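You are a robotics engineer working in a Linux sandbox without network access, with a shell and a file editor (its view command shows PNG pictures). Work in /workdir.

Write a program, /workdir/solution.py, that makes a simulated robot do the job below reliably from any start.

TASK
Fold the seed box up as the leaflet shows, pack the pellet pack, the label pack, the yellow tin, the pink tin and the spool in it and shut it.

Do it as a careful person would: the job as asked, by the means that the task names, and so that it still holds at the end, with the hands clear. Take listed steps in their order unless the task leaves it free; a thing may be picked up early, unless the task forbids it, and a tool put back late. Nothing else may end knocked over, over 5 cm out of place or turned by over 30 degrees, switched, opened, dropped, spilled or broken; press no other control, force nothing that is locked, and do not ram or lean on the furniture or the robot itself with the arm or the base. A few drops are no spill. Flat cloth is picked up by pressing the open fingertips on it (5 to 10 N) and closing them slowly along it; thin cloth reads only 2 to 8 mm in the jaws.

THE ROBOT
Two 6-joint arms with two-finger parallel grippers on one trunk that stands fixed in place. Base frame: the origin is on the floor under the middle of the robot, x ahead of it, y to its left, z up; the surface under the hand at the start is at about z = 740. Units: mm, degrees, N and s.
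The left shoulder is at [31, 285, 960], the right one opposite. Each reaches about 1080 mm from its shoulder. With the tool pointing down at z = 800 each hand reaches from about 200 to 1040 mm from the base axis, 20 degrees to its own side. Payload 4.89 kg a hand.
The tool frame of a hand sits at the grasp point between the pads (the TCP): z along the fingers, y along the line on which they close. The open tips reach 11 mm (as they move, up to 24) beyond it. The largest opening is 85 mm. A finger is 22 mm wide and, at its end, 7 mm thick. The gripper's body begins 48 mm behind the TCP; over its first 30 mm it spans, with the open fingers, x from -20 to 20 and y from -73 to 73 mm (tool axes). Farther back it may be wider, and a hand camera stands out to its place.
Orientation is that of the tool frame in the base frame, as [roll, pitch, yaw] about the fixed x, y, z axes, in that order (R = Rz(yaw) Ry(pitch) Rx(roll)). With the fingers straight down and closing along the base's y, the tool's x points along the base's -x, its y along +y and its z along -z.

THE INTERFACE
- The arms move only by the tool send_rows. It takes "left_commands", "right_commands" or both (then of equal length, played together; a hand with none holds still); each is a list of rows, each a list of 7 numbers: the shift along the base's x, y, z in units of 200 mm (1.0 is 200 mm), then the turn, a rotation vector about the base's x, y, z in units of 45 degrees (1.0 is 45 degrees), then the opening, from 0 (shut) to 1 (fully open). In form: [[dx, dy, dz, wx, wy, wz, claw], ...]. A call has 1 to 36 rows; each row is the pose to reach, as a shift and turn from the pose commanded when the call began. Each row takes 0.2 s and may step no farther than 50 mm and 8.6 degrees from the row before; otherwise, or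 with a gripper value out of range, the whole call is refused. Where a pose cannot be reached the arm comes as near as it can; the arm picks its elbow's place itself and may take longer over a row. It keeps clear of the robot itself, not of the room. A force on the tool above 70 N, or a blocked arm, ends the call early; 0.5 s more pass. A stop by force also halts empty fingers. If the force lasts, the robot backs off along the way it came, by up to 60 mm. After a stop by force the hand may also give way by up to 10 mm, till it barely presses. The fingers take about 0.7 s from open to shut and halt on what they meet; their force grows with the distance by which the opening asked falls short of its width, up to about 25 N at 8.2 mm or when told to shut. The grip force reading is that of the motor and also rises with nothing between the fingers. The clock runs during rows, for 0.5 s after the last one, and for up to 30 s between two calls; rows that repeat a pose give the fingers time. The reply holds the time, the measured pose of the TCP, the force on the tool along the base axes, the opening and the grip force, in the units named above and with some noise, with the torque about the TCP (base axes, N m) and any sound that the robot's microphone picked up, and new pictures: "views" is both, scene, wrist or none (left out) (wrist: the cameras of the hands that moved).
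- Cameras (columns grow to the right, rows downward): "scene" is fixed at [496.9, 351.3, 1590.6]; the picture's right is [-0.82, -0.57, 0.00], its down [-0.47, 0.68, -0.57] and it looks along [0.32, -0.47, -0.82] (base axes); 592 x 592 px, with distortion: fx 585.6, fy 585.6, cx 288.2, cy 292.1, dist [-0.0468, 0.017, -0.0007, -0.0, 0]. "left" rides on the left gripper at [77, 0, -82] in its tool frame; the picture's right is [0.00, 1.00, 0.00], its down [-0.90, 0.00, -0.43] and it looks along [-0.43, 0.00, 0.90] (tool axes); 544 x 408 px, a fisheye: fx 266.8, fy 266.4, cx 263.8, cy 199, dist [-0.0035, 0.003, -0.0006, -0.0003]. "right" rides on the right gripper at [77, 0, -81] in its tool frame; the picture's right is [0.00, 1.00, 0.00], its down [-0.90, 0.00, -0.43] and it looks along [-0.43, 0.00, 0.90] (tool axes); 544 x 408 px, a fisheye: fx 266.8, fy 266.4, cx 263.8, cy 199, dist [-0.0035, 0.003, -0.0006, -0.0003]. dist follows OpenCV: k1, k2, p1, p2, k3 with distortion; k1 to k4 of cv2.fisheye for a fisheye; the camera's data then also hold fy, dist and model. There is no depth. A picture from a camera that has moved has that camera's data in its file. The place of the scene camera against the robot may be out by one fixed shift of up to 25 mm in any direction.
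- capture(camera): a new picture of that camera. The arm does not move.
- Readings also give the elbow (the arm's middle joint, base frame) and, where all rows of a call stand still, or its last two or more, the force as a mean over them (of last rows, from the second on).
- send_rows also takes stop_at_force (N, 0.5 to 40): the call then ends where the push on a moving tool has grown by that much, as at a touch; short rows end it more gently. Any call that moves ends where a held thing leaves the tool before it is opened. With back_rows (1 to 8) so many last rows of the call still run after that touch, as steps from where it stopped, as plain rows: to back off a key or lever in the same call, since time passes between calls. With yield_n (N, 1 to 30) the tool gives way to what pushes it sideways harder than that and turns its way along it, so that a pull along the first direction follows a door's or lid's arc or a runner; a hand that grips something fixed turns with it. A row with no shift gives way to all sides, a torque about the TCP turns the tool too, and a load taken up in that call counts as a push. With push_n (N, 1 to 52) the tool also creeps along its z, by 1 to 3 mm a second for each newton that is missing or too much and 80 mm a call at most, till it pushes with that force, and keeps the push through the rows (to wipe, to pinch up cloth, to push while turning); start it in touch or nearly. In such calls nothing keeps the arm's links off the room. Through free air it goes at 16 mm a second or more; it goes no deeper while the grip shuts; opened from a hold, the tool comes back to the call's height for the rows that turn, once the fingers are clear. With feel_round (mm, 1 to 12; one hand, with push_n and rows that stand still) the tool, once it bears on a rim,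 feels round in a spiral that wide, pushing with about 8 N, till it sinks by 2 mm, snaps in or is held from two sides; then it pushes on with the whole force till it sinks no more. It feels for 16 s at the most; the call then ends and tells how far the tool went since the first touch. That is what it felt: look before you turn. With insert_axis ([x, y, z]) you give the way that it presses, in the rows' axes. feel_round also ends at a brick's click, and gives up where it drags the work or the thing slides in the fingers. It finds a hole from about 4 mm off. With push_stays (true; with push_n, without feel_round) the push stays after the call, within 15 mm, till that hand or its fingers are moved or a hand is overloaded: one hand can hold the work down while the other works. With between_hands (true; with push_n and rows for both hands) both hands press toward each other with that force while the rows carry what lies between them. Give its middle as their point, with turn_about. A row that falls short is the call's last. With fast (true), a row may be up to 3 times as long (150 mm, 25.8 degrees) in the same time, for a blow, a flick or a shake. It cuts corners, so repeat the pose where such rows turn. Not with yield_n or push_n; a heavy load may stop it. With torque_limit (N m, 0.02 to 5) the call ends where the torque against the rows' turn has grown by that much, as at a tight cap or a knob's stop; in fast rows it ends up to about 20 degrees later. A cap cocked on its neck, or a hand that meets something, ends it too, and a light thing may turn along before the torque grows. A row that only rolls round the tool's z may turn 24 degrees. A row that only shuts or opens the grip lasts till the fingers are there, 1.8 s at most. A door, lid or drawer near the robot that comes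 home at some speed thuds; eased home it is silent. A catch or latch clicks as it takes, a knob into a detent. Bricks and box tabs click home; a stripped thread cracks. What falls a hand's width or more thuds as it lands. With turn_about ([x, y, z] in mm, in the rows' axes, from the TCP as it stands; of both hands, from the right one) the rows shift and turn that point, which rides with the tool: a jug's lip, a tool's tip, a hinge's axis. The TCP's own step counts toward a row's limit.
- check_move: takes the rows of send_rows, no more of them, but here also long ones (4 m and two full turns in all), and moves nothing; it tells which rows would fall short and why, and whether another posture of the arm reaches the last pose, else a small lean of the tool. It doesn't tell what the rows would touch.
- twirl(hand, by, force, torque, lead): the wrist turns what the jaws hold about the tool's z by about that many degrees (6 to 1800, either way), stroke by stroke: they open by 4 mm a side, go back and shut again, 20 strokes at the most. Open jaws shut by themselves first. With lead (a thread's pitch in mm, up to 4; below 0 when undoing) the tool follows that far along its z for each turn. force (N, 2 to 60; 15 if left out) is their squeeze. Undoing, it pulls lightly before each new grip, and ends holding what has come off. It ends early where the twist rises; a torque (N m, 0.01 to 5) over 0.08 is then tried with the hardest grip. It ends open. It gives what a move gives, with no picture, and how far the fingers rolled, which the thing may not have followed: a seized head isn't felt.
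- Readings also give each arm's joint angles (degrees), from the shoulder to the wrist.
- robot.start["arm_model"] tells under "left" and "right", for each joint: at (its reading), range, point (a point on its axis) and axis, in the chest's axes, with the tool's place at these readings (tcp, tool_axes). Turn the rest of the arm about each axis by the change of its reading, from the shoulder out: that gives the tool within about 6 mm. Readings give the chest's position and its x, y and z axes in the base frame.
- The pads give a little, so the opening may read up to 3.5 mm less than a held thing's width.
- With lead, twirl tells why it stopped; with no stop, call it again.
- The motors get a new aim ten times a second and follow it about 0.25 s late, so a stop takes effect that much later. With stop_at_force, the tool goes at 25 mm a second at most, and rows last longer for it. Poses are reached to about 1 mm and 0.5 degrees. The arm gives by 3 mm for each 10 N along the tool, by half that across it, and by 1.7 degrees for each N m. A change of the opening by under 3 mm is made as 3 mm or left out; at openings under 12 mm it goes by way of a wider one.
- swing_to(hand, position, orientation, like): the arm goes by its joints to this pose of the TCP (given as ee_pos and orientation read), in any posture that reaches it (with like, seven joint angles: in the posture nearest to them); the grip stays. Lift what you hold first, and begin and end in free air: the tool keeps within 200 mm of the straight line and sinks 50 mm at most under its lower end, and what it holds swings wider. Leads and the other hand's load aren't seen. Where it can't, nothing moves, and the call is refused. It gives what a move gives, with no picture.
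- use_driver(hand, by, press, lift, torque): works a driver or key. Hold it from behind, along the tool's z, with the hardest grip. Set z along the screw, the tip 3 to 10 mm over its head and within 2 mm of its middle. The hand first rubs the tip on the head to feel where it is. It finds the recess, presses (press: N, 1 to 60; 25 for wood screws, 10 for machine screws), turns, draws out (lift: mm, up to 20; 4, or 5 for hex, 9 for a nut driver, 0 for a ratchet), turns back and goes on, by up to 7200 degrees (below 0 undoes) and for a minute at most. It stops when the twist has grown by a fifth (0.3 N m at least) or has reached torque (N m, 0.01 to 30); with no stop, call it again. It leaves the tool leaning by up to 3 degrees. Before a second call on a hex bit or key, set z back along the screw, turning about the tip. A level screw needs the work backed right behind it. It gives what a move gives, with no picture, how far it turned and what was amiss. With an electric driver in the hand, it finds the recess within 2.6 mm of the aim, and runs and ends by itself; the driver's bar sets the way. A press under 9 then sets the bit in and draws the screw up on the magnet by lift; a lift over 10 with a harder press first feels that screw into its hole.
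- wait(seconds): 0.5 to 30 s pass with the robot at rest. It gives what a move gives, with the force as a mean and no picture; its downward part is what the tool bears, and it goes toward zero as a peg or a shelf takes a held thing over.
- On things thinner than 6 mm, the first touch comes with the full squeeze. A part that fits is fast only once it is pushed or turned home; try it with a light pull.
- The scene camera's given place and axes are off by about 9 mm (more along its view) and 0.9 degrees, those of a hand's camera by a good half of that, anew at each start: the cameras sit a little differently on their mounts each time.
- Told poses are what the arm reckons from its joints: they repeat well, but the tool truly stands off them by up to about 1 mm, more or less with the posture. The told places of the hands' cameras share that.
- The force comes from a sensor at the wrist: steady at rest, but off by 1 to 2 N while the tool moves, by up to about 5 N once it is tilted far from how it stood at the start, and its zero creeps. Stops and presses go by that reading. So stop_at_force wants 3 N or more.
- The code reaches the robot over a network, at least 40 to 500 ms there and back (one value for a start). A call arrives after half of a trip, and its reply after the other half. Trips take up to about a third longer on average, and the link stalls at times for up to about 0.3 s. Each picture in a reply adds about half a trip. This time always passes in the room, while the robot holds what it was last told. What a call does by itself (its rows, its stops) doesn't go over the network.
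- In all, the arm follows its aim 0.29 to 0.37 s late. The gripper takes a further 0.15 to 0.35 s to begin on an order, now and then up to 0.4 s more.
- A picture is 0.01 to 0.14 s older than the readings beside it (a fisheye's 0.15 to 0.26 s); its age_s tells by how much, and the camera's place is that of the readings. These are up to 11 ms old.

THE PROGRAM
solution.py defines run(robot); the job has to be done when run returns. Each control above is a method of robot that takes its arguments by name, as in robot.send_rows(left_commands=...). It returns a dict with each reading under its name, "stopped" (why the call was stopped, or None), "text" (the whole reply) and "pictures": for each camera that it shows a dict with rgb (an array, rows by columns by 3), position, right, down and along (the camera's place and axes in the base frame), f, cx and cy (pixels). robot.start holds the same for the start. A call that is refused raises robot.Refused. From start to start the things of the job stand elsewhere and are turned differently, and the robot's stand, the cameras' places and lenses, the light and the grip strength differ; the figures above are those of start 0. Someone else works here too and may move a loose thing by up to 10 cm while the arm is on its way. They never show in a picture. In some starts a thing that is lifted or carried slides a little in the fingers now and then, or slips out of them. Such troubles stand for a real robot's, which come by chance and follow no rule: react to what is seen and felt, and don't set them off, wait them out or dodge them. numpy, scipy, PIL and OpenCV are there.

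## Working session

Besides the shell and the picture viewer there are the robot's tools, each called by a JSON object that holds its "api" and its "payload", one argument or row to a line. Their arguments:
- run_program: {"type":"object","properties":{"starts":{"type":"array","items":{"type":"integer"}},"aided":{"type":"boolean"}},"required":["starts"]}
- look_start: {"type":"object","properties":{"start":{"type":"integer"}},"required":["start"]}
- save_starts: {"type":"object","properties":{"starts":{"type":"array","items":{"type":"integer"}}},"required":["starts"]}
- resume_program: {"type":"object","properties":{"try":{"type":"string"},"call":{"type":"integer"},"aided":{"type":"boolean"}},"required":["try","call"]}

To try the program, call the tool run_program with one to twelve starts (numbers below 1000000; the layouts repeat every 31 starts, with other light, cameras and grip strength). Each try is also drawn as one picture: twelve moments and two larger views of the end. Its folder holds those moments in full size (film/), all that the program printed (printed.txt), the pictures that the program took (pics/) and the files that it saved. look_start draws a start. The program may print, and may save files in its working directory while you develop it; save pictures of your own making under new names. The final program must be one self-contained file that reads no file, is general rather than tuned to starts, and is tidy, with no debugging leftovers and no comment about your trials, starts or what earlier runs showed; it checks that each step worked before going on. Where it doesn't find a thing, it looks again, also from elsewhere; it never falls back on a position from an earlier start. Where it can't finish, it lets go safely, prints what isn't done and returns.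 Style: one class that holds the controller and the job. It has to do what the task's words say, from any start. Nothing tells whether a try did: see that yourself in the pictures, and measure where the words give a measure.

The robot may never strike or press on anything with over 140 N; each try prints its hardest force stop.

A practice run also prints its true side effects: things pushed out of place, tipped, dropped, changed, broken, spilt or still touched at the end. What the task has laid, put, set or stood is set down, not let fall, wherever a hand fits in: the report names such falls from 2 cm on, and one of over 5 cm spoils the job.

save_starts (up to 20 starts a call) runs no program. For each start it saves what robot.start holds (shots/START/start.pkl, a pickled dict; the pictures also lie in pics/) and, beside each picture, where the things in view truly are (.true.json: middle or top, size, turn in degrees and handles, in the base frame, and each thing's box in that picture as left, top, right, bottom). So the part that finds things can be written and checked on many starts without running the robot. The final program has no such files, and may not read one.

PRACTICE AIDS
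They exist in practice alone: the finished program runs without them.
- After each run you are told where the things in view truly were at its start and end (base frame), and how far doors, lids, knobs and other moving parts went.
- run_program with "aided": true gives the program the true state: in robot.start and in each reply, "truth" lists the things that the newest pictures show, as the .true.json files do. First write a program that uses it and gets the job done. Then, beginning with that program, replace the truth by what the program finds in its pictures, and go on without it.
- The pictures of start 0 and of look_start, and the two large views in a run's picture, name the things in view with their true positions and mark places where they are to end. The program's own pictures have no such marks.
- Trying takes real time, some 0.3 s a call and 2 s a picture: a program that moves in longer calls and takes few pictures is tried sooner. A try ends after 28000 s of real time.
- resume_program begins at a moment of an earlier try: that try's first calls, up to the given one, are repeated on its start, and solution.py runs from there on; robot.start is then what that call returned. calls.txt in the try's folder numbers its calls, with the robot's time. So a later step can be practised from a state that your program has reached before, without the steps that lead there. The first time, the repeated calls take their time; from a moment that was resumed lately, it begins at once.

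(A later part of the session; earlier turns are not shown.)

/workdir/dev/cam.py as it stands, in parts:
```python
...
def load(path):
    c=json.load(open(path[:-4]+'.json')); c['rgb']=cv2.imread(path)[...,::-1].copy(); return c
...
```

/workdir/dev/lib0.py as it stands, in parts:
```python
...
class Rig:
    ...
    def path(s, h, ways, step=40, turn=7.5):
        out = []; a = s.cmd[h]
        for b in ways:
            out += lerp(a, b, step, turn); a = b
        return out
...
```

```bash
mkdir -p /workdir/w && cd /workdir/w && cat > core.py <<'E'
import numpy as np
from collections import namedtuple
from scipy.spatial.transform import Rotation

Pose = namedtuple('Pose', 'p R g')      # TCP, tool axes, opening in mm
HANDS = ('left', 'right')
ARM_FOOT = {'left': np.array([60., 420., 0.]), 'right': np.array([60., -420., 0.])}
X, Y, Z = np.eye(3)
CARD = 3.0


def sin(a): return np.sin(np.radians(a))
def cos(a): return np.cos(np.radians(a))
def azimuth(v): return np.degrees(np.arctan2(v[1], v[0]))
def wrap(a): return (a + 180) % 360 - 180
def unit(v): return np.asarray(v, float) / np.linalg.norm(v)
def turn(v): return Rotation.from_rotvec(np.asarray(v, float), degrees=True).as_matrix()
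def turn_of(R): return Rotation.from_matrix(R).as_rotvec(degrees=True)


def frame(z, x):
    z = unit(z)
    x = unit(np.asarray(x, float) - z * (z @ x))
    return np.c_[x, np.cross(z, x), z]


def overreach(g):
    return np.interp(g, [0, 20, 30, 40, 50, 60, 70, 78, 85], [24.1, 24, 23.4, 22.4, 21, 19, 16.3, 13.6, 10.9])


def tip_of(q): return q.p + q.R[:, 2] * overreach(q.g)
def shifted(q, d): return q._replace(p=q.p + np.asarray(d, float))


class Core:
    def __init__(self, robot):
        self.robot, self.reply = robot, robot.start
        self.aim = {h: self.measured(h) for h in HANDS}
        self.zero = {h: np.zeros(3) for h in HANDS}
        self.origin, self.axes = np.array([0, 0, 740.]), np.eye(3)

    def measured(self, h):
        r = self.reply
        R = Rotation.from_euler('xyz', r[h + '_orientation'], degrees=True).as_matrix()
        return Pose(np.array(r[h + '_ee_pos'], float), R, float(np.clip(r[h + '_gripper_width'], 0, 85)))

    def raw_force(self, h):
        return np.array(self.reply.get(h + '_mean force') or self.reply[h + '_ft_force'], float)

    def tare(self, h): self.zero[h] = self.raw_force(h)
    def force(self, h): return self.axes.T @ (self.raw_force(h) - self.zero[h])
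    def world(self, p): return self.origin + self.axes @ np.asarray(p, float)
    def local(self, p): return self.axes.T @ (np.asarray(p, float) - self.origin)
    def tip(self, h): return self.local(tip_of(self.measured(h)))

    def pose(self, tip, z=-Z, x=X, g=0):
        R = self.axes @ frame(z, x)
        return Pose(self.world(tip) - R[:, 2] * overreach(g), R, g)

    def rows_between(self, h, a, b, step, swing):
        def split(q):
            axis = np.cross(-Z, q.R[:, 2])
            n = np.linalg.norm(axis)
            lean = axis / (n + 1e-9) * np.degrees(np.arctan2(n, -q.R[2, 2]))
            home = 180 + azimuth(q.p - ARM_FOOT[h])
            return np.r_[lean, home + wrap(azimuth(turn(-lean) @ q.R[:, 0]) - home)]
        w = turn_of(b.R @ a.R.T)
        if np.linalg.norm(w) < 60:
            angle, at = np.linalg.norm(w), lambda t: turn(w * t) @ a.R
        else:
            u, v = split(a), split(b)
            angle = np.linalg.norm((v - u)[:3]) + abs((v - u)[3])
            def at(t):
                m = u + (v - u) * t
                return turn(m[:3]) @ frame(-Z, [cos(m[3]), sin(m[3]), 0])
        n = int(np.ceil(max(np.linalg.norm(b.p - a.p) / step, angle / swing, 1)))
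        return [Pose(a.p + (b.p - a.p) * t, at(t), b.g) for t in np.arange(1, n + 1) / n]

    def move(self, step=42, swing=8, rest=0, views=None, left=(), right=(), **options):
        rows = {}
        for h, ways in (('left', left), ('right', right)):
            if len(ways):
                ends = [self.aim[h], *ways]
                rows[h] = [q for a, b in zip(ends, ways) for q in self.rows_between(h, a, b, step, swing)]
        n = max(map(len, rows.values())) + rest
        for r in rows.values():
            r += [r[-1]] * (n - len(r))
        for i in range(0, n, 36):
            args = dict(options)
            for h, r in rows.items():
                a = self.aim[h]
                args[h + '_commands'] = [np.r_[(q.p - a.p) / 200, turn_of(q.R @ a.R.T) / 45, q.g / 85].tolist()
                                         for q in r[i:i + 36]]
            if views and i + 36 >= n:
                args['views'] = views
            self.reply = self.robot.send_rows(**args)
            self.sent(rows)
            short = 'short by' in self.reply['text']
            for h, r in rows.items():
                last = r[min(i + 35, n - 1)]
                self.aim[h] = self.measured(h)._replace(g=last.g) if short or self.reply['stopped'] else last
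            if short or self.reply['stopped'] and 'stop_at_force' not in options:
                raise RuntimeError('the arm was stopped: ' + (self.reply['stopped'] or 'out of reach'))
            if self.reply['stopped']:
                return True
        return False

    def sent(self, rows): pass

    def go(self, h, *ways, **options): return self.move(**{h: ways}, **options)

    def nudge(self, h, d, **options):
        return self.go(h, shifted(self.aim[h], self.axes @ np.asarray(d, float)), **options)

    def press(self, h, want, tolerance=2.5, mask=(1, 1, 1)):
        for _ in range(5):
            miss = (np.asarray(want) - self.force(h)) * mask
            if np.linalg.norm(miss) < tolerance:
                return
            self.nudge(h, -miss * [.38, .38, .48], step=4, rest=2)

    def rise(self, h, height=130):
        now = self.measured(h)._replace(g=self.aim[h].g)
        self.go(h, shifted(now, 2 * Z), shifted(now, max(2, height - self.tip(h)[2]) * Z))
E
cat > dbg.py <<'E'

np.set_printoptions(precision=1, suppress=True, linewidth=200)
class Dbg(Job):
    quiet=False
    def __init__(s, robot):
        super().__init__(robot); s.n=0; s.truth={}; s.seen={}; s.see(s.reply)
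        for h in HANDS:
            if s.aim[h].g<2: s.aim[h]=s.aim[h]._replace(g=0)
    def see(s,r):
        s.seen={x['name'].replace('seed box ',''):x for x in r.get('truth') or []}; s.truth.update(s.seen)
    def box(s):
        b=s.truth['seed box']; s.origin=np.array([*b['centre'][:2],740.]); s.axes=turn(Z*b['yaw'])
    def sent(s,rows):
        s.n+=1; s.see(s.reply)
        known=('stopped in','time_s','left_','right_','chest','left joints allow','right joints allow')
        extra=[l for l in s.reply['text'].split('\n') if not l.startswith(known)]
        if extra or s.reply['stopped']: print(f'#{s.n} >>',' / '.join(extra)[:300], str(s.reply['stopped'] or '')[:60])
        if s.reply.get('pictures'): s.angles()
    def note(s,tag,*hs):
        if s.quiet: return
        t=f'#{s.n} {tag} t={s.reply["time_s"]:.0f}'
        for h in hs or HANDS:
            m=s.measured(h)
            t+=f' | {h[0].upper()} {s.tip(h)} e{s.axes.T@(m.p-s.aim[h].p)} F{s.force(h)} g{m.g:.1f}'
        print(t)
    def angles(s):
        ab=lambda n: ''.join(w[0] for w in n.split()).upper() if ' ' in n else n
        b=s.seen.get('seed box')
        print('    ',' '.join(f'{ab(n)}={x["now"]:.0f}' for n,x in sorted(s.seen.items()) if 'now' in x and abs(x['now'])>=.5),('box',b['centre'],b['yaw'],b['tilt']) if b else '')
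    def snap(s,cam='scene'):
        r=s.robot.capture(camera=cam); s.n+=1; s.see(r); s.angles(); return r['pictures'][cam]
E
cat > job.py <<'E'

class Job(Core):
    def note(self,*a): pass

    def hold(self, h, x, y, force=34, side=(0, 0), lean=None, tilt=30):
        if lean is None:
            lean = [.45, -.9, 0] if h == 'left' else [.2, 1, 0]
        lean = unit(lean)
        q = self.pose([x, y, CARD + 11 * sin(tilt)], -Z * cos(tilt) - lean * sin(tilt), -lean)
        self.go(h, shifted(q, 120 * Z), shifted(q, 5 * Z), rest=2)
        self.tare(h)
        self.nudge(h, [0, 0, -5 - .35 * force], step=4, rest=2)
        self.press(h, [*side, force])
        self.note('hold', h)

    def lift_edge(self, h, edge, out, hinge, along, lean=0 * Z, top=70, force=13):
        """edge: point of the edge; out: its outward normal; hinge: point, along: direction from hinge to flap"""
        edge, out, hinge, along = map(np.array, (edge, out, hinge, along))
        z = unit(-Z - lean)
        x = out if (self.axes @ out) @ (ARM_FOOT[h] - self.origin) > 0 else -out
        foot = 7 * np.linalg.norm(lean)
        at = lambda d, up: self.pose(edge + out * (11 + d) + Z * (up + foot), z, x)
        self.go(h, at(8, 120), at(8, 5), rest=2)
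        self.tare(h)
        self.go(h, at(8, -1.5), step=3, rest=2)
        self.note('table', h)
        self.go(h, at(-3, -1.5), step=3, rest=2)
        self.note('edge', h)
        self.press(h, out * force + 3 * Z, 1.5, np.abs(out) + Z)
        self.note('pressed', h)
        start = self.aim[h]
        squeeze = self.axes.T @ (start.p - self.measured(h).p)
        start = shifted(start, -squeeze[2] * Z)
        r = (edge - hinge) @ along + squeeze @ along
        arc = lambda a: shifted(start, self.axes @ ((r * cos(a) - r) * along + r * sin(a) * Z
                                                    + 1.5 * (Z * cos(a) - along * sin(a))))
        self.go(h, *[arc(a) for a in (0, 4, 9, 15, 22, *np.arange(30, top + 1, 8))], rest=2)
        self.note('arc', h)

    def fold_side(self, h, k, y=20, top=130, repeats=2):
        out = k * X
        lean = .3 * Y
        self.lift_edge(h, [k * 152.7, y, 0], out, [k * 101.5, y, 0], out, lean)
        z, x = unit(-Z - lean), self.axes.T @ self.aim[h].R[:, 0]
        at = lambda u, up: self.pose([k * (101.5 + 11 + u), y, up + 2], z, x)
        def arc(a):
            if a <= 90:
                return at(51 * cos(a) + .5, max(4, 51 * sin(a) - 15))
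            return at(38 * cos(a) + 1.5 * sin(a) - 1, .5 + 38 * sin(a) - 1.5 * cos(a))
        self.go(h, at(28, 54), at(58, 48), at(58, 5), step=20)
        ways = [arc(a) for a in np.arange(26, top + 1, 8)]
        for i in range(repeats):
            self.go(h, *ways, rest=12, step=15)
            self.note('over', h)
            ways = [arc(a) for a in [*np.arange(top, 45, -12), *np.arange(50, top + 1, 8)]]
        self.go(h, *[arc(a) for a in np.arange(top, 35, -12)])
        self.rise(h)

    def fold_ear(self, h, k, j, top=160, lean=0 * Z):
        hinge = np.array([k * 110, j * 83.2, 26])
        z = unit(-Z - lean)
        def at(a):
            u, n = np.array([-k * sin(a), j * cos(a), 0]), np.array([k * cos(a), j * sin(a), 0])
            return self.pose(hinge + 36 * u + 13 * n, z, X)
        self.go(h, shifted(at(-35), 100 * Z), at(-35))
        self.tare(h)
        self.go(h, *[at(a) for a in np.linspace(-35, top, 17)], rest=6, views='wrist')
        self.note('ear', h)
        self.go(h, *[at(a) for a in np.linspace(top, 45, 8)], shifted(at(45), 100 * Z), views='wrist')
E
cat > mk.sh <<'E'
#!/bin/bash
cd /workdir/w; cat core.py job.py dbg.py "$@" > ../solution.py
E
chmod +x mk.sh
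cat > t.py <<'E'
def run(robot):
    s=Dbg(robot)
    if 'seed box' not in s.truth: s.snap()
    s.box()
    s.hold('left',-20,-40,side=(4,0))
    s.fold_side('right',1); s.snap('left')
    s.rise('left',40)
    s.hold('left',20,-40,side=(-4,0))
    s.fold_side('right',-1); s.snap('left'); s.snap()
E
./mk.sh t.py
```

```text
(no output)
```

{"api": "run_program", "payload": {
  "starts": [9],
  "aided": true
}}

```text
start 9: the program ran to its end; ended at 90 s after 37 calls; force stops 0; side effects: seed box is still touched; picture: runs/014_start9/film.png
truly, at the start (base frame, mm): seed box middle [752.0, -245.0, 741.0], turned 173.0 degrees; pellet pack middle [655.0, 28.0, 752.0], turned -159.0 degrees; seed box inside top [752.0, -247.0, 743.0], turned 173.0 degrees; label pack middle [860.0, 242.0, 750.0], turned 96.0 degrees; yellow tin middle [898.0, 75.0, 751.0], turned -42.0 degrees; pink tin middle [952.0, -24.0, 751.0], turned 1.0 degrees; spool middle [638.0, 169.0, 753.0], turned 156.0 degrees; seed box right back ear middle [612.0, -340.0, 741.0], turned to 0.0 degrees (shut 90.0, open 0.0); seed box right side middle [626.0, -229.0, 741.0], turned to 0.0 degrees (shut 90.0, open 0.0); seed box right lid wing middle [608.0, -451.0, 741.0], turned to 0.0 degrees (shut 90.0, open 0.0); seed box back wall middle [738.0, -356.0, 741.0], turned to -0.0 degrees (shut 90.0, open 0.0); seed box right front ear middle [640.0, -117.0, 741.0], turned to -0.0 degrees (shut 90.0, open 0.0); seed box lid middle [724.0, -462.0, 741.0], turned to 0.0 degrees (shut 90.0, open 0.0); seed box front wall middle [766.0, -134.0, 741.0], turned to -0.0 degrees (shut 90.0, open 0.0); seed box lid flap middle [712.0, -564.0, 741.0], turned to 0.0 degrees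 (shut 90.0, open 0.0); seed box wall top middle [770.0, -105.0, 741.0], turned to -0.0 degrees (shut 90.0, open 0.0)
truly, at the end (base frame, mm): seed box middle [750.0, -245.0, 741.0], turned 172.0 degrees; pellet pack middle [655.0, 28.0, 752.0], turned -159.0 degrees; seed box inside top [750.0, -246.0, 743.0], turned 172.0 degrees; label pack middle [860.0, 242.0, 750.0], turned 96.0 degrees; yellow tin middle [898.0, 75.0, 751.0], turned -42.0 degrees; pink tin middle [952.0, -24.0, 751.0], turned 1.0 degrees; spool middle [638.0, 169.0, 753.0], turned 156.0 degrees; seed box front wall middle [765.0, -133.0, 742.0], turned to 0.0 degrees (shut 90.0, open 0.0); seed box wall top middle [769.0, -105.0, 742.0], turned to -0.0 degrees (shut 90.0, open 0.0); seed box right side middle [624.0, -228.0, 742.0], turned to 0.0 degrees (shut 90.0, open 0.0); seed box right front ear middle [639.0, -116.0, 742.0], turned to 0.0 degrees (shut 90.0, open 0.0); seed box inner wall middle [773.0, -77.0, 742.0], turned to -0.0 degrees (shut 90.0, open 0.0); seed box left side middle [876.0, -262.0, 743.0], turned to 3.4 degrees (shut 90.0, open 0.0); seed box left front ear middle [891.0, -150.0, 743.0], turned to 0.0 degrees (shut 90.0, open 0.0); seed box back wall middle [735.0, -356.0, 741.0], turned to 0.0 degrees (shut 90.0, open 0.0); seed box left back ear middle [861.0, -372.0, 743.0], turned to 0.0 degrees (shut 90.0, open 0.0)
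truly, parts that move: seed box right back ear turns from 90 (shut) to 0 (open) degrees: 0 at the start, 0 to 0 on the way, 0 at the end; seed box right side turns from 90 (shut) to 0 (open) degrees: 0 at the start, 0 to 0 on the way, 0 at the end; seed box right lid wing turns from 90 (shut) to 0 (open) degrees: 0 at the start, 0 to 0 on the way, 0 at the end; seed box back wall turns from 90 (shut) to 0 (open) degrees: -0 at the start, -0 to -0 on the way, 0 at the end; seed box right front ear turns from 90 (shut) to 0 (open) degrees: -0 at the start, -0 to -0 on the way, 0 at the end; seed box lid turns from 90 (shut) to 0 (open) degrees: 0 at the start, 0 to 0 on the way, 0 at the end; seed box front wall turns from 90 (shut) to 0 (open) degrees: -0 at the start, -0 to -0 on the way, 0 at the end; seed box lid flap turns from 90 (shut) to 0 (open) degrees: 0 at the start, 0 to 0 on the way, 0 at the end
#4 hold t=10 | L [-20.  -39.5   7.8] e[-1.6  1.4 20.6] F[ 6.1 -1.  33.1] g0.0
#6 table t=16 | R [171.4  20.1   0.6] e[-0.3  0.2  0. ] F[ 0.1 -0.   0.1] g0.0
#7 edge t=18 | R [170.8  20.3   1. ] e[9.4 0.3 0.4] F[26.6  1.7  7.7] g0.0
#12 pressed t=25 | R [171.   20.2   0.8] e[4.7 0.3 0.1] F[11.6  0.7  1.6] g0.0
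#13 arc t=28 | R [133.8  20.2  45.2] e[-0.2  0.3  0.2] F[ 0.5 -0.3 -0.3] g0.0
#15 over t=37 | R [88.5 20.4 32.8] e[0.3 0.5 0.2] F[ 0.4 -0.1  0.3] g0.0
#16 over t=44 | R [88.1 20.1 32.6] e[-0.1  0.2  0. ] F[0.7 0.1 0.1] g0.0
      ('box', [752.0, -245.0, 741.0], 173.0, 0)
#24 hold t=57 | L [ 19.7 -39.6   7.9] e[-4.   0.7 19.9] F[-3.5  0.1 32.4] g0.0
#26 table t=62 | R [-171.7   20.3    1.4] e[-0.   0.4  0.8] F[0.6 0.  1.7] g0.0
#27 edge t=64 | R [-163.4   20.1    1.7] e[-2.4  0.2  1. ] F[-6.8 -0.9  0.2] g0.0
#29 pressed t=67 | R [-161.7   21.3    1.3] e[-3.8  1.3  2.9] F[-12.8   0.3   2.8] g0.0
#30 arc t=71 | R [-124.6   20.3   46.5] e[0.3 0.3 0.1] F[0.6 0.2 0.2] g0.0
#32 over t=79 | R [-88.4  20.5  32.2] e[-0.2  0.5 -0.4] F[-0.1  0.1  0.2] g0.0
#33 over t=86 | R [-87.9  20.7  32.4] e[ 0.3  0.7 -0.2] F[ 0.2 -0.1  0.5] g0.0
     LS=3 ('box', [750.0, -245.0, 741.0], 172.0, 0)
     LS=3 ('box', [750.0, -245.0, 741.0], 172.0, 0)
```

```bash
cd /workdir/w; sed -n 22,27p ../runs/014_start9/calls.txt | cut -c1-150; cat > t.py <<'E'
def run(robot):
    s=Dbg(robot); s.snap('left'); s.box(); h='right'
    at=lambda d,up: s.pose([-152.7-11-d,45,up],-Z,X)
    s.go(h,at(8,120),at(8,5),rest=2); s.tare(h)
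    s.go(h,at(8,-2),step=3,rest=2); s.note('table',h)
    s.go(h,at(-4,-2),step=3,rest=2); s.note('edge',h)
    s.press(h,[-14,0,3],1.5,(1,0,1)); s.note('pressed')
    for i in range(8):
        s.nudge(h,[.05*i,0,2],rest=2,views='wrist'); s.note('up',h)
        if i==3: s.reply=robot.wait(seconds=3); s.note('wait',h); s.snap('left')
E
./mk.sh t.py
```

```text
22 53.6 s send_rows
23 55.5 s send_rows
24 56.9 s send_rows
25 60.3 s send_rows
26 62.2 s send_rows
27 64.3 s send_rows
```

{"api": "resume_program", "payload": {
  "try": "014_start9",
  "call": 24,
  "aided": true
}}

```text
start 9: the program ran to its end; ended at 86 s after 18 calls; force stops 0; side effects: seed box is still touched; picture: runs/015_start9/film.png
truly, at the start (base frame, mm): seed box middle [752.0, -245.0, 741.0], turned 173.0 degrees; pellet pack middle [655.0, 28.0, 752.0], turned -159.0 degrees; seed box inside top [752.0, -247.0, 743.0], turned 173.0 degrees; label pack middle [860.0, 242.0, 750.0], turned 96.0 degrees; yellow tin middle [898.0, 75.0, 751.0], turned -42.0 degrees; pink tin middle [952.0, -24.0, 751.0], turned 1.0 degrees; spool middle [638.0, 169.0, 753.0], turned 156.0 degrees; seed box right back ear middle [612.0, -340.0, 741.0], turned to 0.0 degrees (shut 90.0, open 0.0); seed box right side middle [626.0, -229.0, 741.0], turned to 0.0 degrees (shut 90.0, open 0.0); seed box right lid wing middle [608.0, -451.0, 741.0], turned to 0.0 degrees (shut 90.0, open 0.0); seed box back wall middle [738.0, -356.0, 741.0], turned to -0.0 degrees (shut 90.0, open 0.0); seed box right front ear middle [640.0, -117.0, 741.0], turned to -0.0 degrees (shut 90.0, open 0.0); seed box lid middle [724.0, -462.0, 741.0], turned to 0.0 degrees (shut 90.0, open 0.0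); seed box front wall middle [766.0, -134.0, 741.0], turned to -0.0 degrees (shut 90.0, open 0.0); seed box lid flap middle [712.0, -564.0, 741.0], turned to 0.0 degrees (shut 90.0, open 0.0); seed box wall top middle [770.0, -105.0, 741.0], turned to -0.0 degrees (shut 90.0, open 0.0)
truly, at the end (base frame, mm): seed box middle [749.0, -244.0, 741.0], turned 172.0 degrees; pellet pack middle [655.0, 28.0, 752.0], turned -159.0 degrees; seed box inside top [748.0, -246.0, 743.0], turned 172.0 degrees; label pack middle [860.0, 242.0, 750.0], turned 96.0 degrees; yellow tin middle [898.0, 75.0, 751.0], turned -42.0 degrees; pink tin middle [952.0, -24.0, 751.0], turned 1.0 degrees; spool middle [638.0, 169.0, 753.0], turned 156.0 degrees; seed box left side middle [875.0, -262.0, 742.0], turned to 0.1 degrees (shut 90.0, open 0.0); seed box front wall middle [765.0, -133.0, 742.0], turned to 0.0 degrees (shut 90.0, open 0.0); seed box left back ear middle [859.0, -373.0, 742.0], turned to 0.0 degrees (shut 90.0, open 0.0); seed box wall top middle [769.0, -105.0, 742.0], turned to -0.0 degrees (shut 90.0, open 0.0); seed box right side middle [623.0, -226.0, 742.0], turned to 0.0 degrees (shut 90.0, open 0.0); seed box right front ear middle [639.0, -115.0, 742.0], turned to 0.0 degrees (shut 90.0, open 0.0); seed box inner wall middle [773.0, -77.0, 742.0], turned to -0.0 degrees (shut 90.0, open 0.0); seed box left front ear middle [890.0, -151.0, 742.0], turned to 0.0 degrees (shut 90.0, open 0.0); seed box back wall middle [733.0, -356.0, 742.0], turned to 0.0 degrees (shut 90.0, open 0.0)
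truly, parts that move: seed box right back ear turns from 90 (shut) to 0 (open) degrees: 0 at the start, 0 to 0 on the way, 0 at the end; seed box right side turns from 90 (shut) to 0 (open) degrees: 0 at the start, 0 to 0 on the way, 0 at the end; seed box right lid wing turns from 90 (shut) to 0 (open) degrees: 0 at the start, 0 to 0 on the way, 0 at the end; seed box back wall turns from 90 (shut) to 0 (open) degrees: -0 at the start, -0 to -0 on the way, 0 at the end; seed box right front ear turns from 90 (shut) to 0 (open) degrees: -0 at the start, -0 to -0 on the way, 0 at the end; seed box lid turns from 90 (shut) to 0 (open) degrees: 0 at the start, 0 to 0 on the way, 0 at the end; seed box front wall turns from 90 (shut) to 0 (open) degrees: -0 at the start, -0 to -0 on the way, 0 at the end; seed box lid flap turns from 90 (shut) to 0 (open) degrees: 0 at the start, 0 to 0 on the way, 0 at the end
      ('box', [752.0, -245.0, 741.0], 173.0, 0)
#3 table t=62 | R [-172.2   45.7    0.1] e[-0.3  0.7  2.1] F[0.6 0.6 4.8] g0.0
#4 edge t=64 | R [-163.5   45.9    0.5] e[-3.4  0.9  2.5] F[-9.4  0.3  3.4] g0.0
#8 pressed t=70 | L [ 21.9 -40.2   8.1] e[ 2.  -0.7  0. ] F[ 0.9 -1.9 32.7] g0.0 | R [-160.6   46.9    0.3] e[-4.8  1.9  3.2] F[-13.1   2.3   3.1] g0.0
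      ('box', [749.0, -244.0, 741.0], 172.0, 0)
#9 up t=71 | R [-160.    47.3    0.8] e[-4.3  2.2  1.7] F[-13.2   2.8   0.4] g0.0
     LS=3 ('box', [749.0, -244.0, 741.0], 172.0, 0)
#10 up t=73 | R [-159.6   47.5    3. ] e[-3.8  2.5  1.9] F[-13.6   2.8  -0.3] g0.0
     LS=4 ('box', [749.0, -244.0, 741.0], 172.0, 0)
#11 up t=74 | R [-159.5   47.6    4.4] e[-3.9  2.5  1.3] F[-11.8   4.7  -0.7] g0.0
     LS=6 ('box', [749.0, -244.0, 741.0], 172.0, 0)
#12 up t=76 | R [-159.2   47.5    6. ] e[-3.8  2.4  0.9] F[-11.2   4.6  -1.4] g0.0
#12 wait t=80 | R [-159.1   47.5    6. ] e[-3.7  2.4  0.9] F[-11.    4.7  -1.4] g0.0
     LS=6 ('box', [749.0, -244.0, 741.0], 172.0, 0)
     LS=8 ('box', [749.0, -244.0, 741.0], 172.0, 0)
#14 up t=81 | R [-158.9   47.8    8.1] e[-3.6  2.7  1. ] F[-11.7   4.7  -1.3] g0.0
     LS=10 ('box', [749.0, -244.0, 741.0], 172.0, 0)
#15 up t=83 | R [-158.6   47.8    9.3] e[-3.6  2.7  0.2] F[-11.9   4.9  -1.5] g0.0
     LS=12 ('box', [749.0, -244.0, 741.0], 172.0, 0)
#16 up t=84 | R [-158.3   47.9   11.1] e[-3.6  2.7 -0. ] F[-12.1   4.6  -1.9] g0.0
      ('box', [749.0, -244.0, 741.0], 172.0, 0)
#17 up t=86 | R [-154.3   45.2   13.5] e[-0.3  0.2  0.4] F[-4.5  1.6 -0.2] g0.0
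```

```bash
cd /workdir/w; cat > job.py <<'E'

class Job(Core):
    def note(self,*a): pass

    def drag(self, points, origin, yaw, force=11):
        """Slide the blank under one fingertip of each hand."""
        start, yaw0 = self.origin.copy(), azimuth(self.axes[:, 0])
        spin = wrap(yaw - yaw0)
        shape = {}
        for h in HANDS:
            away = unit((self.world(points[h]) - ARM_FOOT[h]) * [1, 1, 0])
            tilt = 20 if h == 'left' else 0
            shape[h] = frame(-Z * cos(tilt) + away * sin(tilt), -away), CARD + 11 * sin(tilt)
        def at(h, t, up):
            R, z = shape[h]
            tip = start + (origin - start) * t + turn(Z * (yaw0 + spin * t)) @ points[h] + Z * (z + up)
            return Pose(tip - R[:, 2] * overreach(0), R, 0)
        self.move(rest=2, **{h: [at(h, 0, 110), at(h, 0, 5)] for h in HANDS})
        for h in HANDS: self.tare(h)
        sunk = -.5 * force
        self.move(step=4, rest=2, **{h: [at(h, 0, sunk)] for h in HANDS})
        self.note('down')
        n = int(max(np.linalg.norm(origin - start), abs(spin) * 4) / 10) + 1
        self.move(rest=1, **{h: [at(h, t, sunk) for t in np.arange(1, n + 1) / n] for h in HANDS})
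        self.note('drag')
        self.move(**{h: [at(h, 1, 4), at(h, 1, 120)] for h in HANDS})

    def hold(self, h, x, y, force=25, side=(0, 0), lean=None, tilt=30):
        if lean is None:
            lean = [.4, -.9, 0] if h == 'left' else [.1, 1, 0]
        lean = unit(lean)
        q = self.pose([x, y, CARD + 11 * sin(tilt)], -Z * cos(tilt) - lean * sin(tilt), -lean)
        self.go(h, shifted(q, 120 * Z), shifted(q, 5 * Z), rest=2)
        self.tare(h)
        self.nudge(h, [0, 0, -5 - .35 * force], step=4, rest=2)
        self.press(h, [*side, force])
        self.note('hold', h)

    def side_pose(self, k, y, a, radius=37):
        """Right fingertip behind a side that stands at the angle a."""
        tilt = np.interp(a, [45, 95], [40, 0]) if k > 0 else 0
        corner = np.array([101.5 + radius * cos(a) + 1.5 * sin(a), y, 1.5 + radius * sin(a) - 1.5 * cos(a)])
        tip = (corner + 11 * np.array([cos(tilt), 0, -sin(tilt)])) * [k, 1, 1]
        return self.pose(tip, [-sin(tilt), -.25, -cos(tilt)], X)

    def overfold_side(self, k, y, first, top=131, repeats=2):
        at = lambda a: self.side_pose(k, y, a)
        for a in [first] + [55] * (repeats - 1):
            self.go('right', *map(at, np.linspace(a, top, int((top - a) / 8) + 1)), rest=10, step=15)
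            self.note('over', 'right')
            self.go('right', *map(at, np.linspace(top, 55, 7)))

    def fold_near_side(self, y=45):
        under = self.side_pose(1, y, -35, 50)
        out = self.axes @ X
        self.go('right', shifted(under, 35 * out + 150 * Z), shifted(under, 35 * out), under, rest=1)
        self.tare('right')
        self.overfold_side(1, y, -25)
        self.go('right', shifted(self.aim['right'], 20 * out), shifted(self.aim['right'], 30 * out + 110 * Z))

    def fold_far_side(self, y=-25, force=16):
        h = 'right'
        at = lambda d, up: self.pose([-152.7 - 11 - d, y, up])
        self.go(h, at(7, 130), at(7, 5), rest=2)
        self.tare(h)
        self.go(h, at(7, -1.5), step=3, rest=2)
        self.note('table', h)
        self.go(h, at(-4, -1.5), step=3, rest=2)
        self.note('edge', h)
        self.press(h, [-force, 0, 2], 2)
        self.note('pressed')
        squeeze = self.axes.T @ (self.aim[h].p - self.measured(h).p)
        start = shifted(self.aim[h], -squeeze[2] * Z)
        r = 51.2 - squeeze[0]
        arc = lambda a: shifted(start, self.axes @ [r - r * cos(a) + sin(a), 0, r * sin(a) + cos(a)])
        self.go(h, *map(arc, (0, 4, 9, 15, 22, 30, 38, 46, 54, 62)), rest=2)
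        self.note('arc')
        self.go(h, at(-18, 48), at(8, 45), self.pose([-170, 25, 8], [0, -.25, -1]), step=20)
        self.overfold_side(-1, 25, 15)
        self.rise(h)

    def fold_ear(self, h, k, j, top=160, lean=0 * Z):
        hinge = np.array([k * 110, j * 83.2, 26])
        z = unit(-Z - lean)
        def at(a):
            u, n = np.array([-k * sin(a), j * cos(a), 0]), np.array([k * cos(a), j * sin(a), 0])
            return self.pose(hinge + 36 * u + 13 * n, z, X)
        self.go(h, shifted(at(-35), 100 * Z), at(-35))
        self.tare(h)
        self.go(h, *[at(a) for a in np.linspace(-35, top, 17)], rest=6, views='wrist')
        self.note('ear', h)
        self.go(h, *[at(a) for a in np.linspace(top, 45, 8)], shifted(at(45), 100 * Z), views='wrist')
E
cat > t.py <<'E'
def run(robot):
    s=Dbg(robot)
    if 'seed box' not in s.truth: s.snap()
    s.box()
    s.drag({'left':np.array([0,-115.,0]),'right':np.array([0,220.,0])},np.array([666,-280,740.]),180)
    s.snap('left'); s.box()
    s.go('right',shifted(s.aim['right'],[-100,0,50]))
    s.hold('left',10,-25,side=(-2,0))
    s.fold_near_side(); s.snap('left')
    s.press('left',[8,0,34]); s.box()
    s.fold_far_side(); s.snap('left'); s.snap()
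E
./mk.sh t.py
```

```text
(no output)
```

{"api": "run_program", "payload": {
  "starts": [9],
  "aided": true
}}

```text
start 9: the program crashed; ended at 26 s after 11 calls; force stops 0; side effects: seed box is still touched; picture: runs/016_start9/film.png
truly, at the start (base frame, mm): seed box middle [752.0, -245.0, 741.0], turned 173.0 degrees; pellet pack middle [655.0, 28.0, 752.0], turned -159.0 degrees; seed box inside top [752.0, -247.0, 743.0], turned 173.0 degrees; label pack middle [860.0, 242.0, 750.0], turned 96.0 degrees; yellow tin middle [898.0, 75.0, 751.0], turned -42.0 degrees; pink tin middle [952.0, -24.0, 751.0], turned 1.0 degrees; spool middle [638.0, 169.0, 753.0], turned 156.0 degrees; seed box right back ear middle [612.0, -340.0, 741.0], turned to 0.0 degrees (shut 90.0, open 0.0); seed box right side middle [626.0, -229.0, 741.0], turned to 0.0 degrees (shut 90.0, open 0.0); seed box right lid wing middle [608.0, -451.0, 741.0], turned to 0.0 degrees (shut 90.0, open 0.0); seed box back wall middle [738.0, -356.0, 741.0], turned to -0.0 degrees (shut 90.0, open 0.0); seed box right front ear middle [640.0, -117.0, 741.0], turned to -0.0 degrees (shut 90.0, open 0.0); seed box lid middle [724.0, -462.0, 741.0], turned to 0.0 degrees (shut 90.0, open 0.0); seed box front wall middle [766.0, -134.0, 741.0], turned to -0.0 degrees (shut 90.0, open 0.0); seed box lid flap middle [712.0, -564.0, 741.0], turned to 0.0 degrees (shut 90.0, open 0.0); seed box wall top middle [770.0, -105.0, 741.0], turned to -0.0 degrees (shut 90.0, open 0.0)
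truly, at the end (base frame, mm): seed box middle [682.0, -275.0, 741.0], turned 178.0 degrees; pellet pack middle [655.0, 28.0, 752.0], turned -159.0 degrees; seed box inside top [682.0, -276.0, 743.0], turned 178.0 degrees; label pack middle [860.0, 242.0, 750.0], turned 96.0 degrees; yellow tin middle [898.0, 75.0, 751.0], turned -42.0 degrees; pink tin middle [952.0, -24.0, 751.0], turned 1.0 degrees; spool middle [638.0, 169.0, 753.0], turned 156.0 degrees; seed box front wall middle [686.0, -162.0, 742.0], turned to 0.0 degrees (shut 90.0, open 0.0); seed box right side middle [555.0, -270.0, 742.0], turned to 0.0 degrees (shut 90.0, open 0.0); seed box right back ear middle [551.0, -381.0, 742.0], turned to 0.0 degrees (shut 90.0, open 0.0); seed box wall top middle [687.0, -133.0, 742.0], turned to 0.1 degrees (shut 90.0, open 0.0); seed box inner wall middle [688.0, -105.0, 742.0], turned to -0.0 degrees (shut 90.0, open 0.0); seed box right front ear middle [559.0, -157.0, 742.0], turned to 0.0 degrees (shut 90.0, open 0.0); seed box left side middle [809.0, -279.0, 742.0], turned to 0.0 degrees (shut 90.0, open 0.0); seed box back wall middle [678.0, -387.0, 741.0], turned to 0.0 degrees (shut 90.0, open 0.0); seed box left front ear middle [813.0, -167.0, 742.0], turned to 0.0 degrees (shut 90.0, open 0.0)
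truly, parts that move: seed box right back ear turns from 90 (shut) to 0 (open) degrees: 0 at the start, 0 to 0 on the way, 0 at the end; seed box right side turns from 90 (shut) to 0 (open) degrees: 0 at the start, 0 to 0 on the way, 0 at the end; seed box right lid wing turns from 90 (shut) to 0 (open) degrees: 0 at the start, 0 to 0.1 on the way, 0.1 at the end; seed box back wall turns from 90 (shut) to 0 (open) degrees: -0 at the start, -0 to -0 on the way, 0 at the end; seed box right front ear turns from 90 (shut) to 0 (open) degrees: -0 at the start, -0 to -0 on the way, 0 at the end; seed box lid turns from 90 (shut) to 0 (open) degrees: 0 at the start, 0 to 0 on the way, 0 at the end; seed box front wall turns from 90 (shut) to 0 (open) degrees: -0 at the start, -0 to -0 on the way, 0 at the end; seed box lid flap turns from 90 (shut) to 0 (open) degrees: 0 at the start, 0 to 0 on the way, 0 at the end
#2 down t=6 | L [   0.2 -115.     6.5] e[0.3 0.1 5.2] F[ 1.3 -0.6  7.7] g0.0 | R [ -0.1 220.3   2.8] e[-0.1  0.3  5.3] F[ 2.2 -0.3  9.9] g0.0
#3 drag t=9 | L [ 93.4 -69.6   6.3] e[-1.4 -0.6  5. ] F[-3.4 -2.2  9. ] g0.0 | R [ 52.3 262.7   2.8] e[-1.8 -0.8  5.3] F[-3.3 -3.   8.7] g0.0
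      ('box', [682.0, -274.0, 742.0], 178.0, 0)
#10 hold t=23 | L [  9.7 -24.7   7.9] e[-2.9  0.8 15. ] F[-2.3  0.2 23.9] g0.0
#11 >> right hand out of reach, approached as far as the arm can: row 9 (row 9: the arm would meet the robot's body; short by 6.0 mm and 0.0 degrees) 
Traceback (most recent call last):
  File "solution.py", line 256, in run
    s.fold_near_side(); s.snap('left')
    ~~~~~~~~~~~~~~~~^^
  File "solution.py", line 180, in fold_near_side
    self.go('right', shifted(under, 35 * out + 150 * Z), shifted(under, 35 * out), under, rest=1)
    ~~~~~~~^^^^^^^^^^^^^^^^^^^^^^^^^^^^^^^^^^^^^^^^^^^^^^^^^^^^^^^^^^^^^^^^^^^^^^^^^^^^^^^^^^^^^^
  File "solution.py", line 110, in go
    def go(self, h, *ways, **options): return self.move(**{h: ways}, **options)
                                              ~~~~~~~~~^^^^^^^^^^^^^^^^^^^^^^^^
  File "solution.py", line 103, in move
    raise RuntimeError('the arm was stopped: ' + (self.reply['stopped'] or 'out of reach'))
RuntimeError: the arm was stopped: out of reach
```

```bash
cd /workdir/w; cat > t.py <<'E'
def run(robot):
    s=Dbg(robot); s.origin=np.zeros(3)
    def ok(h,q):
        a=s.aim[h]
        r=robot.check_move(**{h+'_commands':[np.r_[(q.p-a.p)/200,turn_of(q.R@a.R.T)/45,0].tolist()]})
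        return r['text']
    s.move(left=[s.pose([600,300,950],-Z,-X)],right=[s.pose([600,-350,900],-Z,-X)])
    print(ok('right',s.pose([465,-325,860],[sin(40),.25,-cos(40)],-X)))
    print(ok('right',s.pose([565,-325,860],[sin(40),.25,-cos(40)],-X)))
    for h,y,ly in (('right',-325,.25),('right',-480,0),('left',-180,0),('left',-240,-.3)):
        if h=='left': s.move(left=[s.pose([600,-100,900],-Z,-X)],right=[s.pose([750,-600,1000],-Z,-X)])
        for z in (715,860):
            out=f'{h} y{y} z{z}: '
            for x in (460,500,540,580):
                out+=f' x{x}:'
                for t in (20,30,40,50):
                    T=ok(h,s.pose([x,y,z],[sin(t),ly,-cos(t)],-X))
                    out+='.' if 'short' not in T else 'B' if 'body' in T else 'x'
            print(out)
E
./mk.sh t.py
```

```text
(no output)
```

{"api": "run_program", "payload": {
  "starts": [9]
}}

```text
start 9: the program ran to its end; ended at 31 s after 133 calls; force stops 0; side effects: none; picture: runs/017_start9/film.png
truly, at the start (base frame, mm): seed box middle [752.0, -245.0, 741.0], turned 173.0 degrees; pellet pack middle [655.0, 28.0, 752.0], turned -159.0 degrees; seed box inside top [752.0, -247.0, 743.0], turned 173.0 degrees; label pack middle [860.0, 242.0, 750.0], turned 96.0 degrees; yellow tin middle [898.0, 75.0, 751.0], turned -42.0 degrees; pink tin middle [952.0, -24.0, 751.0], turned 1.0 degrees; spool middle [638.0, 169.0, 753.0], turned 156.0 degrees; seed box right back ear middle [612.0, -340.0, 741.0], turned to 0.0 degrees (shut 90.0, open 0.0); seed box right side middle [626.0, -229.0, 741.0], turned to 0.0 degrees (shut 90.0, open 0.0); seed box right lid wing middle [608.0, -451.0, 741.0], turned to 0.0 degrees (shut 90.0, open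 0.0); seed box back wall middle [738.0, -356.0, 741.0], turned to -0.0 degrees (shut 90.0, open 0.0); seed box right front ear middle [640.0, -117.0, 741.0], turned to -0.0 degrees (shut 90.0, open 0.0); seed box lid middle [724.0, -462.0, 741.0], turned to 0.0 degrees (shut 90.0, open 0.0); seed box front wall middle [766.0, -134.0, 741.0], turned to -0.0 degrees (shut 90.0, open 0.0); seed box lid flap middle [712.0, -564.0, 741.0], turned to 0.0 degrees (shut 90.0, open 0.0); seed box wall top middle [770.0, -105.0, 741.0], turned to -0.0 degrees (shut 90.0, open 0.0)
truly, at the end (base frame, mm): seed box middle [752.0, -245.0, 741.0], turned 173.0 degrees; pellet pack middle [655.0, 28.0, 752.0], turned -159.0 degrees; seed box inside top [752.0, -247.0, 743.0], turned 173.0 degrees; label pack middle [860.0, 242.0, 750.0], turned 96.0 degrees; yellow tin middle [898.0, 75.0, 751.0], turned -42.0 degrees; pink tin middle [952.0, -24.0, 751.0], turned 1.0 degrees; spool middle [638.0, 169.0, 753.0], turned 156.0 degrees; seed box right front ear middle [640.0, -117.0, 741.0], turned to -0.0 degrees (shut 90.0, open 0.0); seed box right side middle [626.0, -229.0, 741.0], turned to 0.0 degrees (shut 90.0, open 0.0); seed box front wall middle [766.0, -134.0, 741.0], turned to -0.0 degrees (shut 90.0, open 0.0); seed box wall top middle [770.0, -105.0, 741.0], turned to -0.0 degrees (shut 90.0, open 0.0); seed box inner wall middle [773.0, -77.0, 741.0], turned to -0.0 degrees (shut 90.0, open 0.0); seed box lid flap middle [712.0, -564.0, 741.0], turned to 0.0 degrees (shut 90.0, open 0.0); seed box right back ear middle [612.0, -340.0, 741.0], turned to 0.0 degrees (shut 90.0, open 0.0); seed box lid middle [724.0, -462.0, 741.0], turned to 0.0 degrees (shut 90.0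, open 0.0); seed box left lid wing middle [840.0, -480.0, 741.0], turned to 0.0 degrees (shut 90.0, open 0.0)
truly, parts that move: seed box right back ear turns from 90 (shut) to 0 (open) degrees: 0 at the start, 0 to 0 on the way, 0 at the end; seed box right side turns from 90 (shut) to 0 (open) degrees: 0 at the start, 0 to 0 on the way, 0 at the end; seed box right lid wing turns from 90 (shut) to 0 (open) degrees: 0 at the start, 0 to 0 on the way, 0 at the end; seed box back wall turns from 90 (shut) to 0 (open) degrees: -0 at the start, -0 to -0 on the way, -0 at the end; seed box right front ear turns from 90 (shut) to 0 (open) degrees: -0 at the start, -0 to -0 on the way, -0 at the end; seed box lid turns from 90 (shut) to 0 (open) degrees: 0 at the start, 0 to 0 on the way, 0 at the end; seed box front wall turns from 90 (shut) to 0 (open) degrees: -0 at the start, -0 to -0 on the way, -0 at the end; seed box lid flap turns from 90 (shut) to 0 (open) degrees: 0 at the start, 0 to 0 on the way, 0 at the end
right hand would fall short: row 1 (row 1: the arm would meet the robot's body; short by 13.0 mm and 4.0 degrees; no clear posture reaches the last pose from here; it does with the tool turned by [-12.0, 3.0, -9.0] degrees about the base axes)
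every row is in reach
right y-325 z715:  x460:..BB x500:..BB x540:.... x580:....
right y-325 z860:  x460:..BB x500:...B x540:.... x580:....
right y-480 z715:  x460:..BB x500:...B x540:...B x580:....
right y-480 z860:  x460:..BB x500:...B x540:.... x580:....
left y-180 z715:  x460:.... x500:.... x540:.... x580:....
left y-180 z860:  x460:.... x500:.... x540:.... x580:....
left y-240 z715:  x460:.... x500:.... x540:.... x580:....
left y-240 z860:  x460:.... x500:.... x540:.... x580:....
```

```bash
cd /workdir/w; sed -i 's/tilt = np.interp(a, \[45, 95\], \[40, 0\])/tilt = np.interp(a, [55, 95], [30, 0])/; s/abs(spin) \* 4) \/ 10) + 1/abs(spin) * 4) \/ 6) + 1/; s/shifted(under, 35 \* out + 150 \* Z), shifted(under, 35 \* out), under/shifted(under, 25 * out + 150 * Z), shifted(under, 25 * out), under/' job.py; cat > t.py <<'E'
def run(robot):
    s=Dbg(robot)
    if 'seed box' not in s.truth: s.snap()
    s.box()
    s.drag({'left':np.array([0,-115.,0]),'right':np.array([0,220.,0])},np.array([666,-280,740.]),180,force=16)
    s.snap('left'); s.box()
    s.go('right',shifted(s.aim['right'],[-100,0,50]))
    s.hold('left',10,-25,side=(-2,0))
    s.fold_near_side(); s.snap('left')
    s.press('left',[8,0,34]); s.box()
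    s.fold_far_side(); s.snap('left'); s.snap()
E
./mk.sh t.py
```

```text
(no output)
```

{"api": "run_program", "payload": {
  "starts": [9],
  "aided": true
}}

```text
start 9: the program ran to its end; ended at 84 s after 33 calls; force stops 0; side effects: seed box is still touched; picture: runs/018_start9/film.png
truly, at the start (base frame, mm): seed box middle [752.0, -245.0, 741.0], turned 173.0 degrees; pellet pack middle [655.0, 28.0, 752.0], turned -159.0 degrees; seed box inside top [752.0, -247.0, 743.0], turned 173.0 degrees; label pack middle [860.0, 242.0, 750.0], turned 96.0 degrees; yellow tin middle [898.0, 75.0, 751.0], turned -42.0 degrees; pink tin middle [952.0, -24.0, 751.0], turned 1.0 degrees; spool middle [638.0, 169.0, 753.0], turned 156.0 degrees; seed box right back ear middle [612.0, -340.0, 741.0], turned to 0.0 degrees (shut 90.0, open 0.0); seed box right side middle [626.0, -229.0, 741.0], turned to 0.0 degrees (shut 90.0, open 0.0); seed box right lid wing middle [608.0, -451.0, 741.0], turned to 0.0 degrees (shut 90.0, open 0.0); seed box back wall middle [738.0, -356.0, 741.0], turned to -0.0 degrees (shut 90.0, open 0.0); seed box right front ear middle [640.0, -117.0, 741.0], turned to -0.0 degrees (shut 90.0, open 0.0); seed box lid middle [724.0, -462.0, 741.0], turned to 0.0 degrees (shut 90.0, open 0.0); seed box front wall middle [766.0, -134.0, 741.0], turned to -0.0 degrees (shut 90.0, open 0.0); seed box lid flap middle [712.0, -564.0, 741.0], turned to 0.0 degrees (shut 90.0, open 0.0); seed box wall top middle [770.0, -105.0, 741.0], turned to -0.0 degrees (shut 90.0, open 0.0)
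truly, at the end (base frame, mm): seed box middle [682.0, -275.0, 741.0], turned 178.0 degrees; pellet pack middle [655.0, 28.0, 752.0], turned -159.0 degrees; seed box inside top [682.0, -277.0, 743.0], turned 178.0 degrees; label pack middle [860.0, 242.0, 750.0], turned 96.0 degrees; yellow tin middle [898.0, 75.0, 751.0], turned -42.0 degrees; pink tin middle [952.0, -24.0, 751.0], turned 1.0 degrees; spool middle [638.0, 169.0, 753.0], turned 156.0 degrees; seed box front wall middle [686.0, -163.0, 742.0], turned to 0.0 degrees (shut 90.0, open 0.0); seed box right side middle [573.0, -272.0, 766.0], turned to 73.4 degrees (shut 90.0, open 0.0); seed box wall top middle [687.0, -134.0, 742.0], turned to 0.1 degrees (shut 90.0, open 0.0); seed box right front ear middle [577.0, -159.0, 766.0], turned to 0.0 degrees (shut 90.0, open 0.0); seed box left side middle [790.0, -279.0, 766.0], turned to 74.1 degrees (shut 90.0, open 0.0); seed box inner wall middle [687.0, -106.0, 742.0], turned to -0.0 degrees (shut 90.0, open 0.0); seed box left front ear middle [794.0, -166.0, 766.0], turned to 0.0 degrees (shut 90.0, open 0.0); seed box back wall middle [678.0, -387.0, 741.0], turned to 0.0 degrees (shut 90.0, open 0.0); seed box left back ear middle [787.0, -390.0, 766.0], turned to 0.0 degrees (shut 90.0, open 0.0)
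truly, parts that move: seed box right back ear turns from 90 (shut) to 0 (open) degrees: 0 at the start, 0 to 0 on the way, -0 at the end; seed box right side turns from 90 (shut) to 0 (open) degrees: 0 at the start, 0 to 127.6 on the way, 73.4 at the end; seed box right lid wing turns from 90 (shut) to 0 (open) degrees: 0 at the start, 0 to 0 on the way, 0 at the end; seed box back wall turns from 90 (shut) to 0 (open) degrees: -0 at the start, -0 to -0 on the way, 0 at the end; seed box right front ear turns from 90 (shut) to 0 (open) degrees: -0 at the start, -0 to -0 on the way, 0 at the end; seed box lid turns from 90 (shut) to 0 (open) degrees: 0 at the start, 0 to 0 on the way, 0 at the end; seed box front wall turns from 90 (shut) to 0 (open) degrees: -0 at the start, -0 to -0 on the way, 0 at the end; seed box lid flap turns from 90 (shut) to 0 (open) degrees: 0 at the start, 0 to 0 on the way, 0 at the end
#2 down t=6 | L [   0.1 -115.     6.4] e[0.3 0.1 7.6] F[ 2.1 -1.  12.1] g0.0 | R [ -0.1 220.3   2.7] e[-0.1  0.3  7.7] F[ 3.9 -0.4 15.9] g0.0
#3 drag t=10 | L [ 92.4 -70.    6.2] e[-2.4 -0.9  7.4] F[-4.5 -4.  12.5] g0.0 | R [ 51.2 262.8   2.6] e[-2.8 -0.8  7.6] F[-4.5 -3.5 15. ] g0.0
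      ('box', [681.0, -275.0, 742.0], 178.0, 0)
#10 hold t=25 | L [ 10.  -24.7   7.9] e[-2.3  0.9 14.8] F[-0.4  0.1 24.4] g0.0
#12 over t=35 | R [90.2 45.  31.5] e[ 0.9 -0.1  1.1] F[3.  1.  3.2] g0.0
#14 over t=42 | R [90.2 44.9 31.8] e[ 0.9 -0.1  1.4] F[ 1.7 -0.1  3.8] g0.0
     RS=73 ('box', [682.0, -275.0, 741.0], 178.0, 0)
#21 table t=56 | R [-171.   -24.7    0.2] e[-0.3  0.3  1.7] F[ 1.5 -0.4  3. ] g0.0
#22 edge t=58 | R [-163.3  -24.3    0.1] e[-3.4  0.7  1.6] F[-9.5  1.   2.2] g0.0
#24 pressed t=61 | L [ 10.7 -24.8   7.9] e[ 0.   1.5 19.8] F[ 6.9  0.5 33.5] g0.0 | R [-163.2  -24.2    0.2] e[-5.4  1.2  2.5] F[-16.3   0.3   1. ] g0.0
#25 arc t=64 | L [ 10.8 -24.8   7.9] e[ 0.1  1.5 19.8] F[ 6.4  0.8 32.9] g0.0 | R [-136.4  -24.1   46. ] e[-4.   1.3  4.9] F[-9.2  1.3  8.8] g0.0
#27 over t=72 | R [-91.   25.4  31.6] e[-1.5  0.3  1.2] F[-4.4  0.5  1.1] g0.0
#29 over t=79 | R [-90.6  25.4  31.6] e[-1.1  0.3  1.2] F[-4.   0.   0.7] g0.0
     LS=74 RS=73 ('box', [682.0, -275.0, 741.0], 178.0, 0)
     LS=74 RS=73 ('box', [682.0, -275.0, 741.0], 178.0, 0)
```

```bash
cd /workdir/w; mkdir -p st; chmod 777 st; python3 - <<'E'
s=open('dbg.py').read()
s=s.replace("""    def see(s,r):""","""        import pickle,os
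        if os.path.exists(s.key()):
            d=pickle.load(open(s.key(),'rb')); s.n=d.pop('n'); s.aim={h:Pose(*q) for h,q in d.pop('aim').items()}
            s.__dict__.update(d); s.see(s.reply); print('state loaded')
    def key(s): return '/workdir/w/st/%.1f_%.0f_%.0f.pkl'%(s.reply['time_s'],sum(s.reply['left_ee_pos'])*10,sum(s.reply['right_ee_pos'])*10)
    def move(s,**kw):
        import pickle
        try: return super().move(**kw)
        finally:
            d={k:v for k,v in s.__dict__.items() if k not in('robot','reply','aim')}; d['aim']={h:tuple(q) for h,q in s.aim.items()}
            try: pickle.dump(d,open(s.key(),'wb'))
            except Exception as e: print('nosave',e)
    def see(s,r):""")
open('dbg.py','w').write(s)
E
cat > t.py <<'E'
def run(robot):
    s=Dbg(robot)
    if 'seed box' not in s.truth: s.snap()
    s.box()
    s.drag({'left':np.array([0,-115.,0]),'right':np.array([0,220.,0])},np.array([656,-285,740.]),181,force=12)
    s.snap('left'); s.box()
    s.go('right',shifted(s.aim['right'],[-100,0,50]))
    s.hold('left',10,-25,side=(-2,0))
    s.fold_near_side()
    s.press('left',[8,0,34])
    s.fold_far_side()
    s.press('left',[0,0,20])
    s.fold_ear('right',-1,-1,lean=np.array([-.1,.1,0]))
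    s.fold_ear('right',-1,1,lean=.2*Y)
    s.fold_ear('right',1,1,lean=.2*Y)
    s.rise('left'); s.go('left',shifted(s.aim['left'],[-50,150,0]))
    s.hold('right',10,30,force=20)
    s.fold_ear('left',1,-1,lean=-.2*Y); s.snap()
E
./mk.sh t.py
```

```text
(no output)
```

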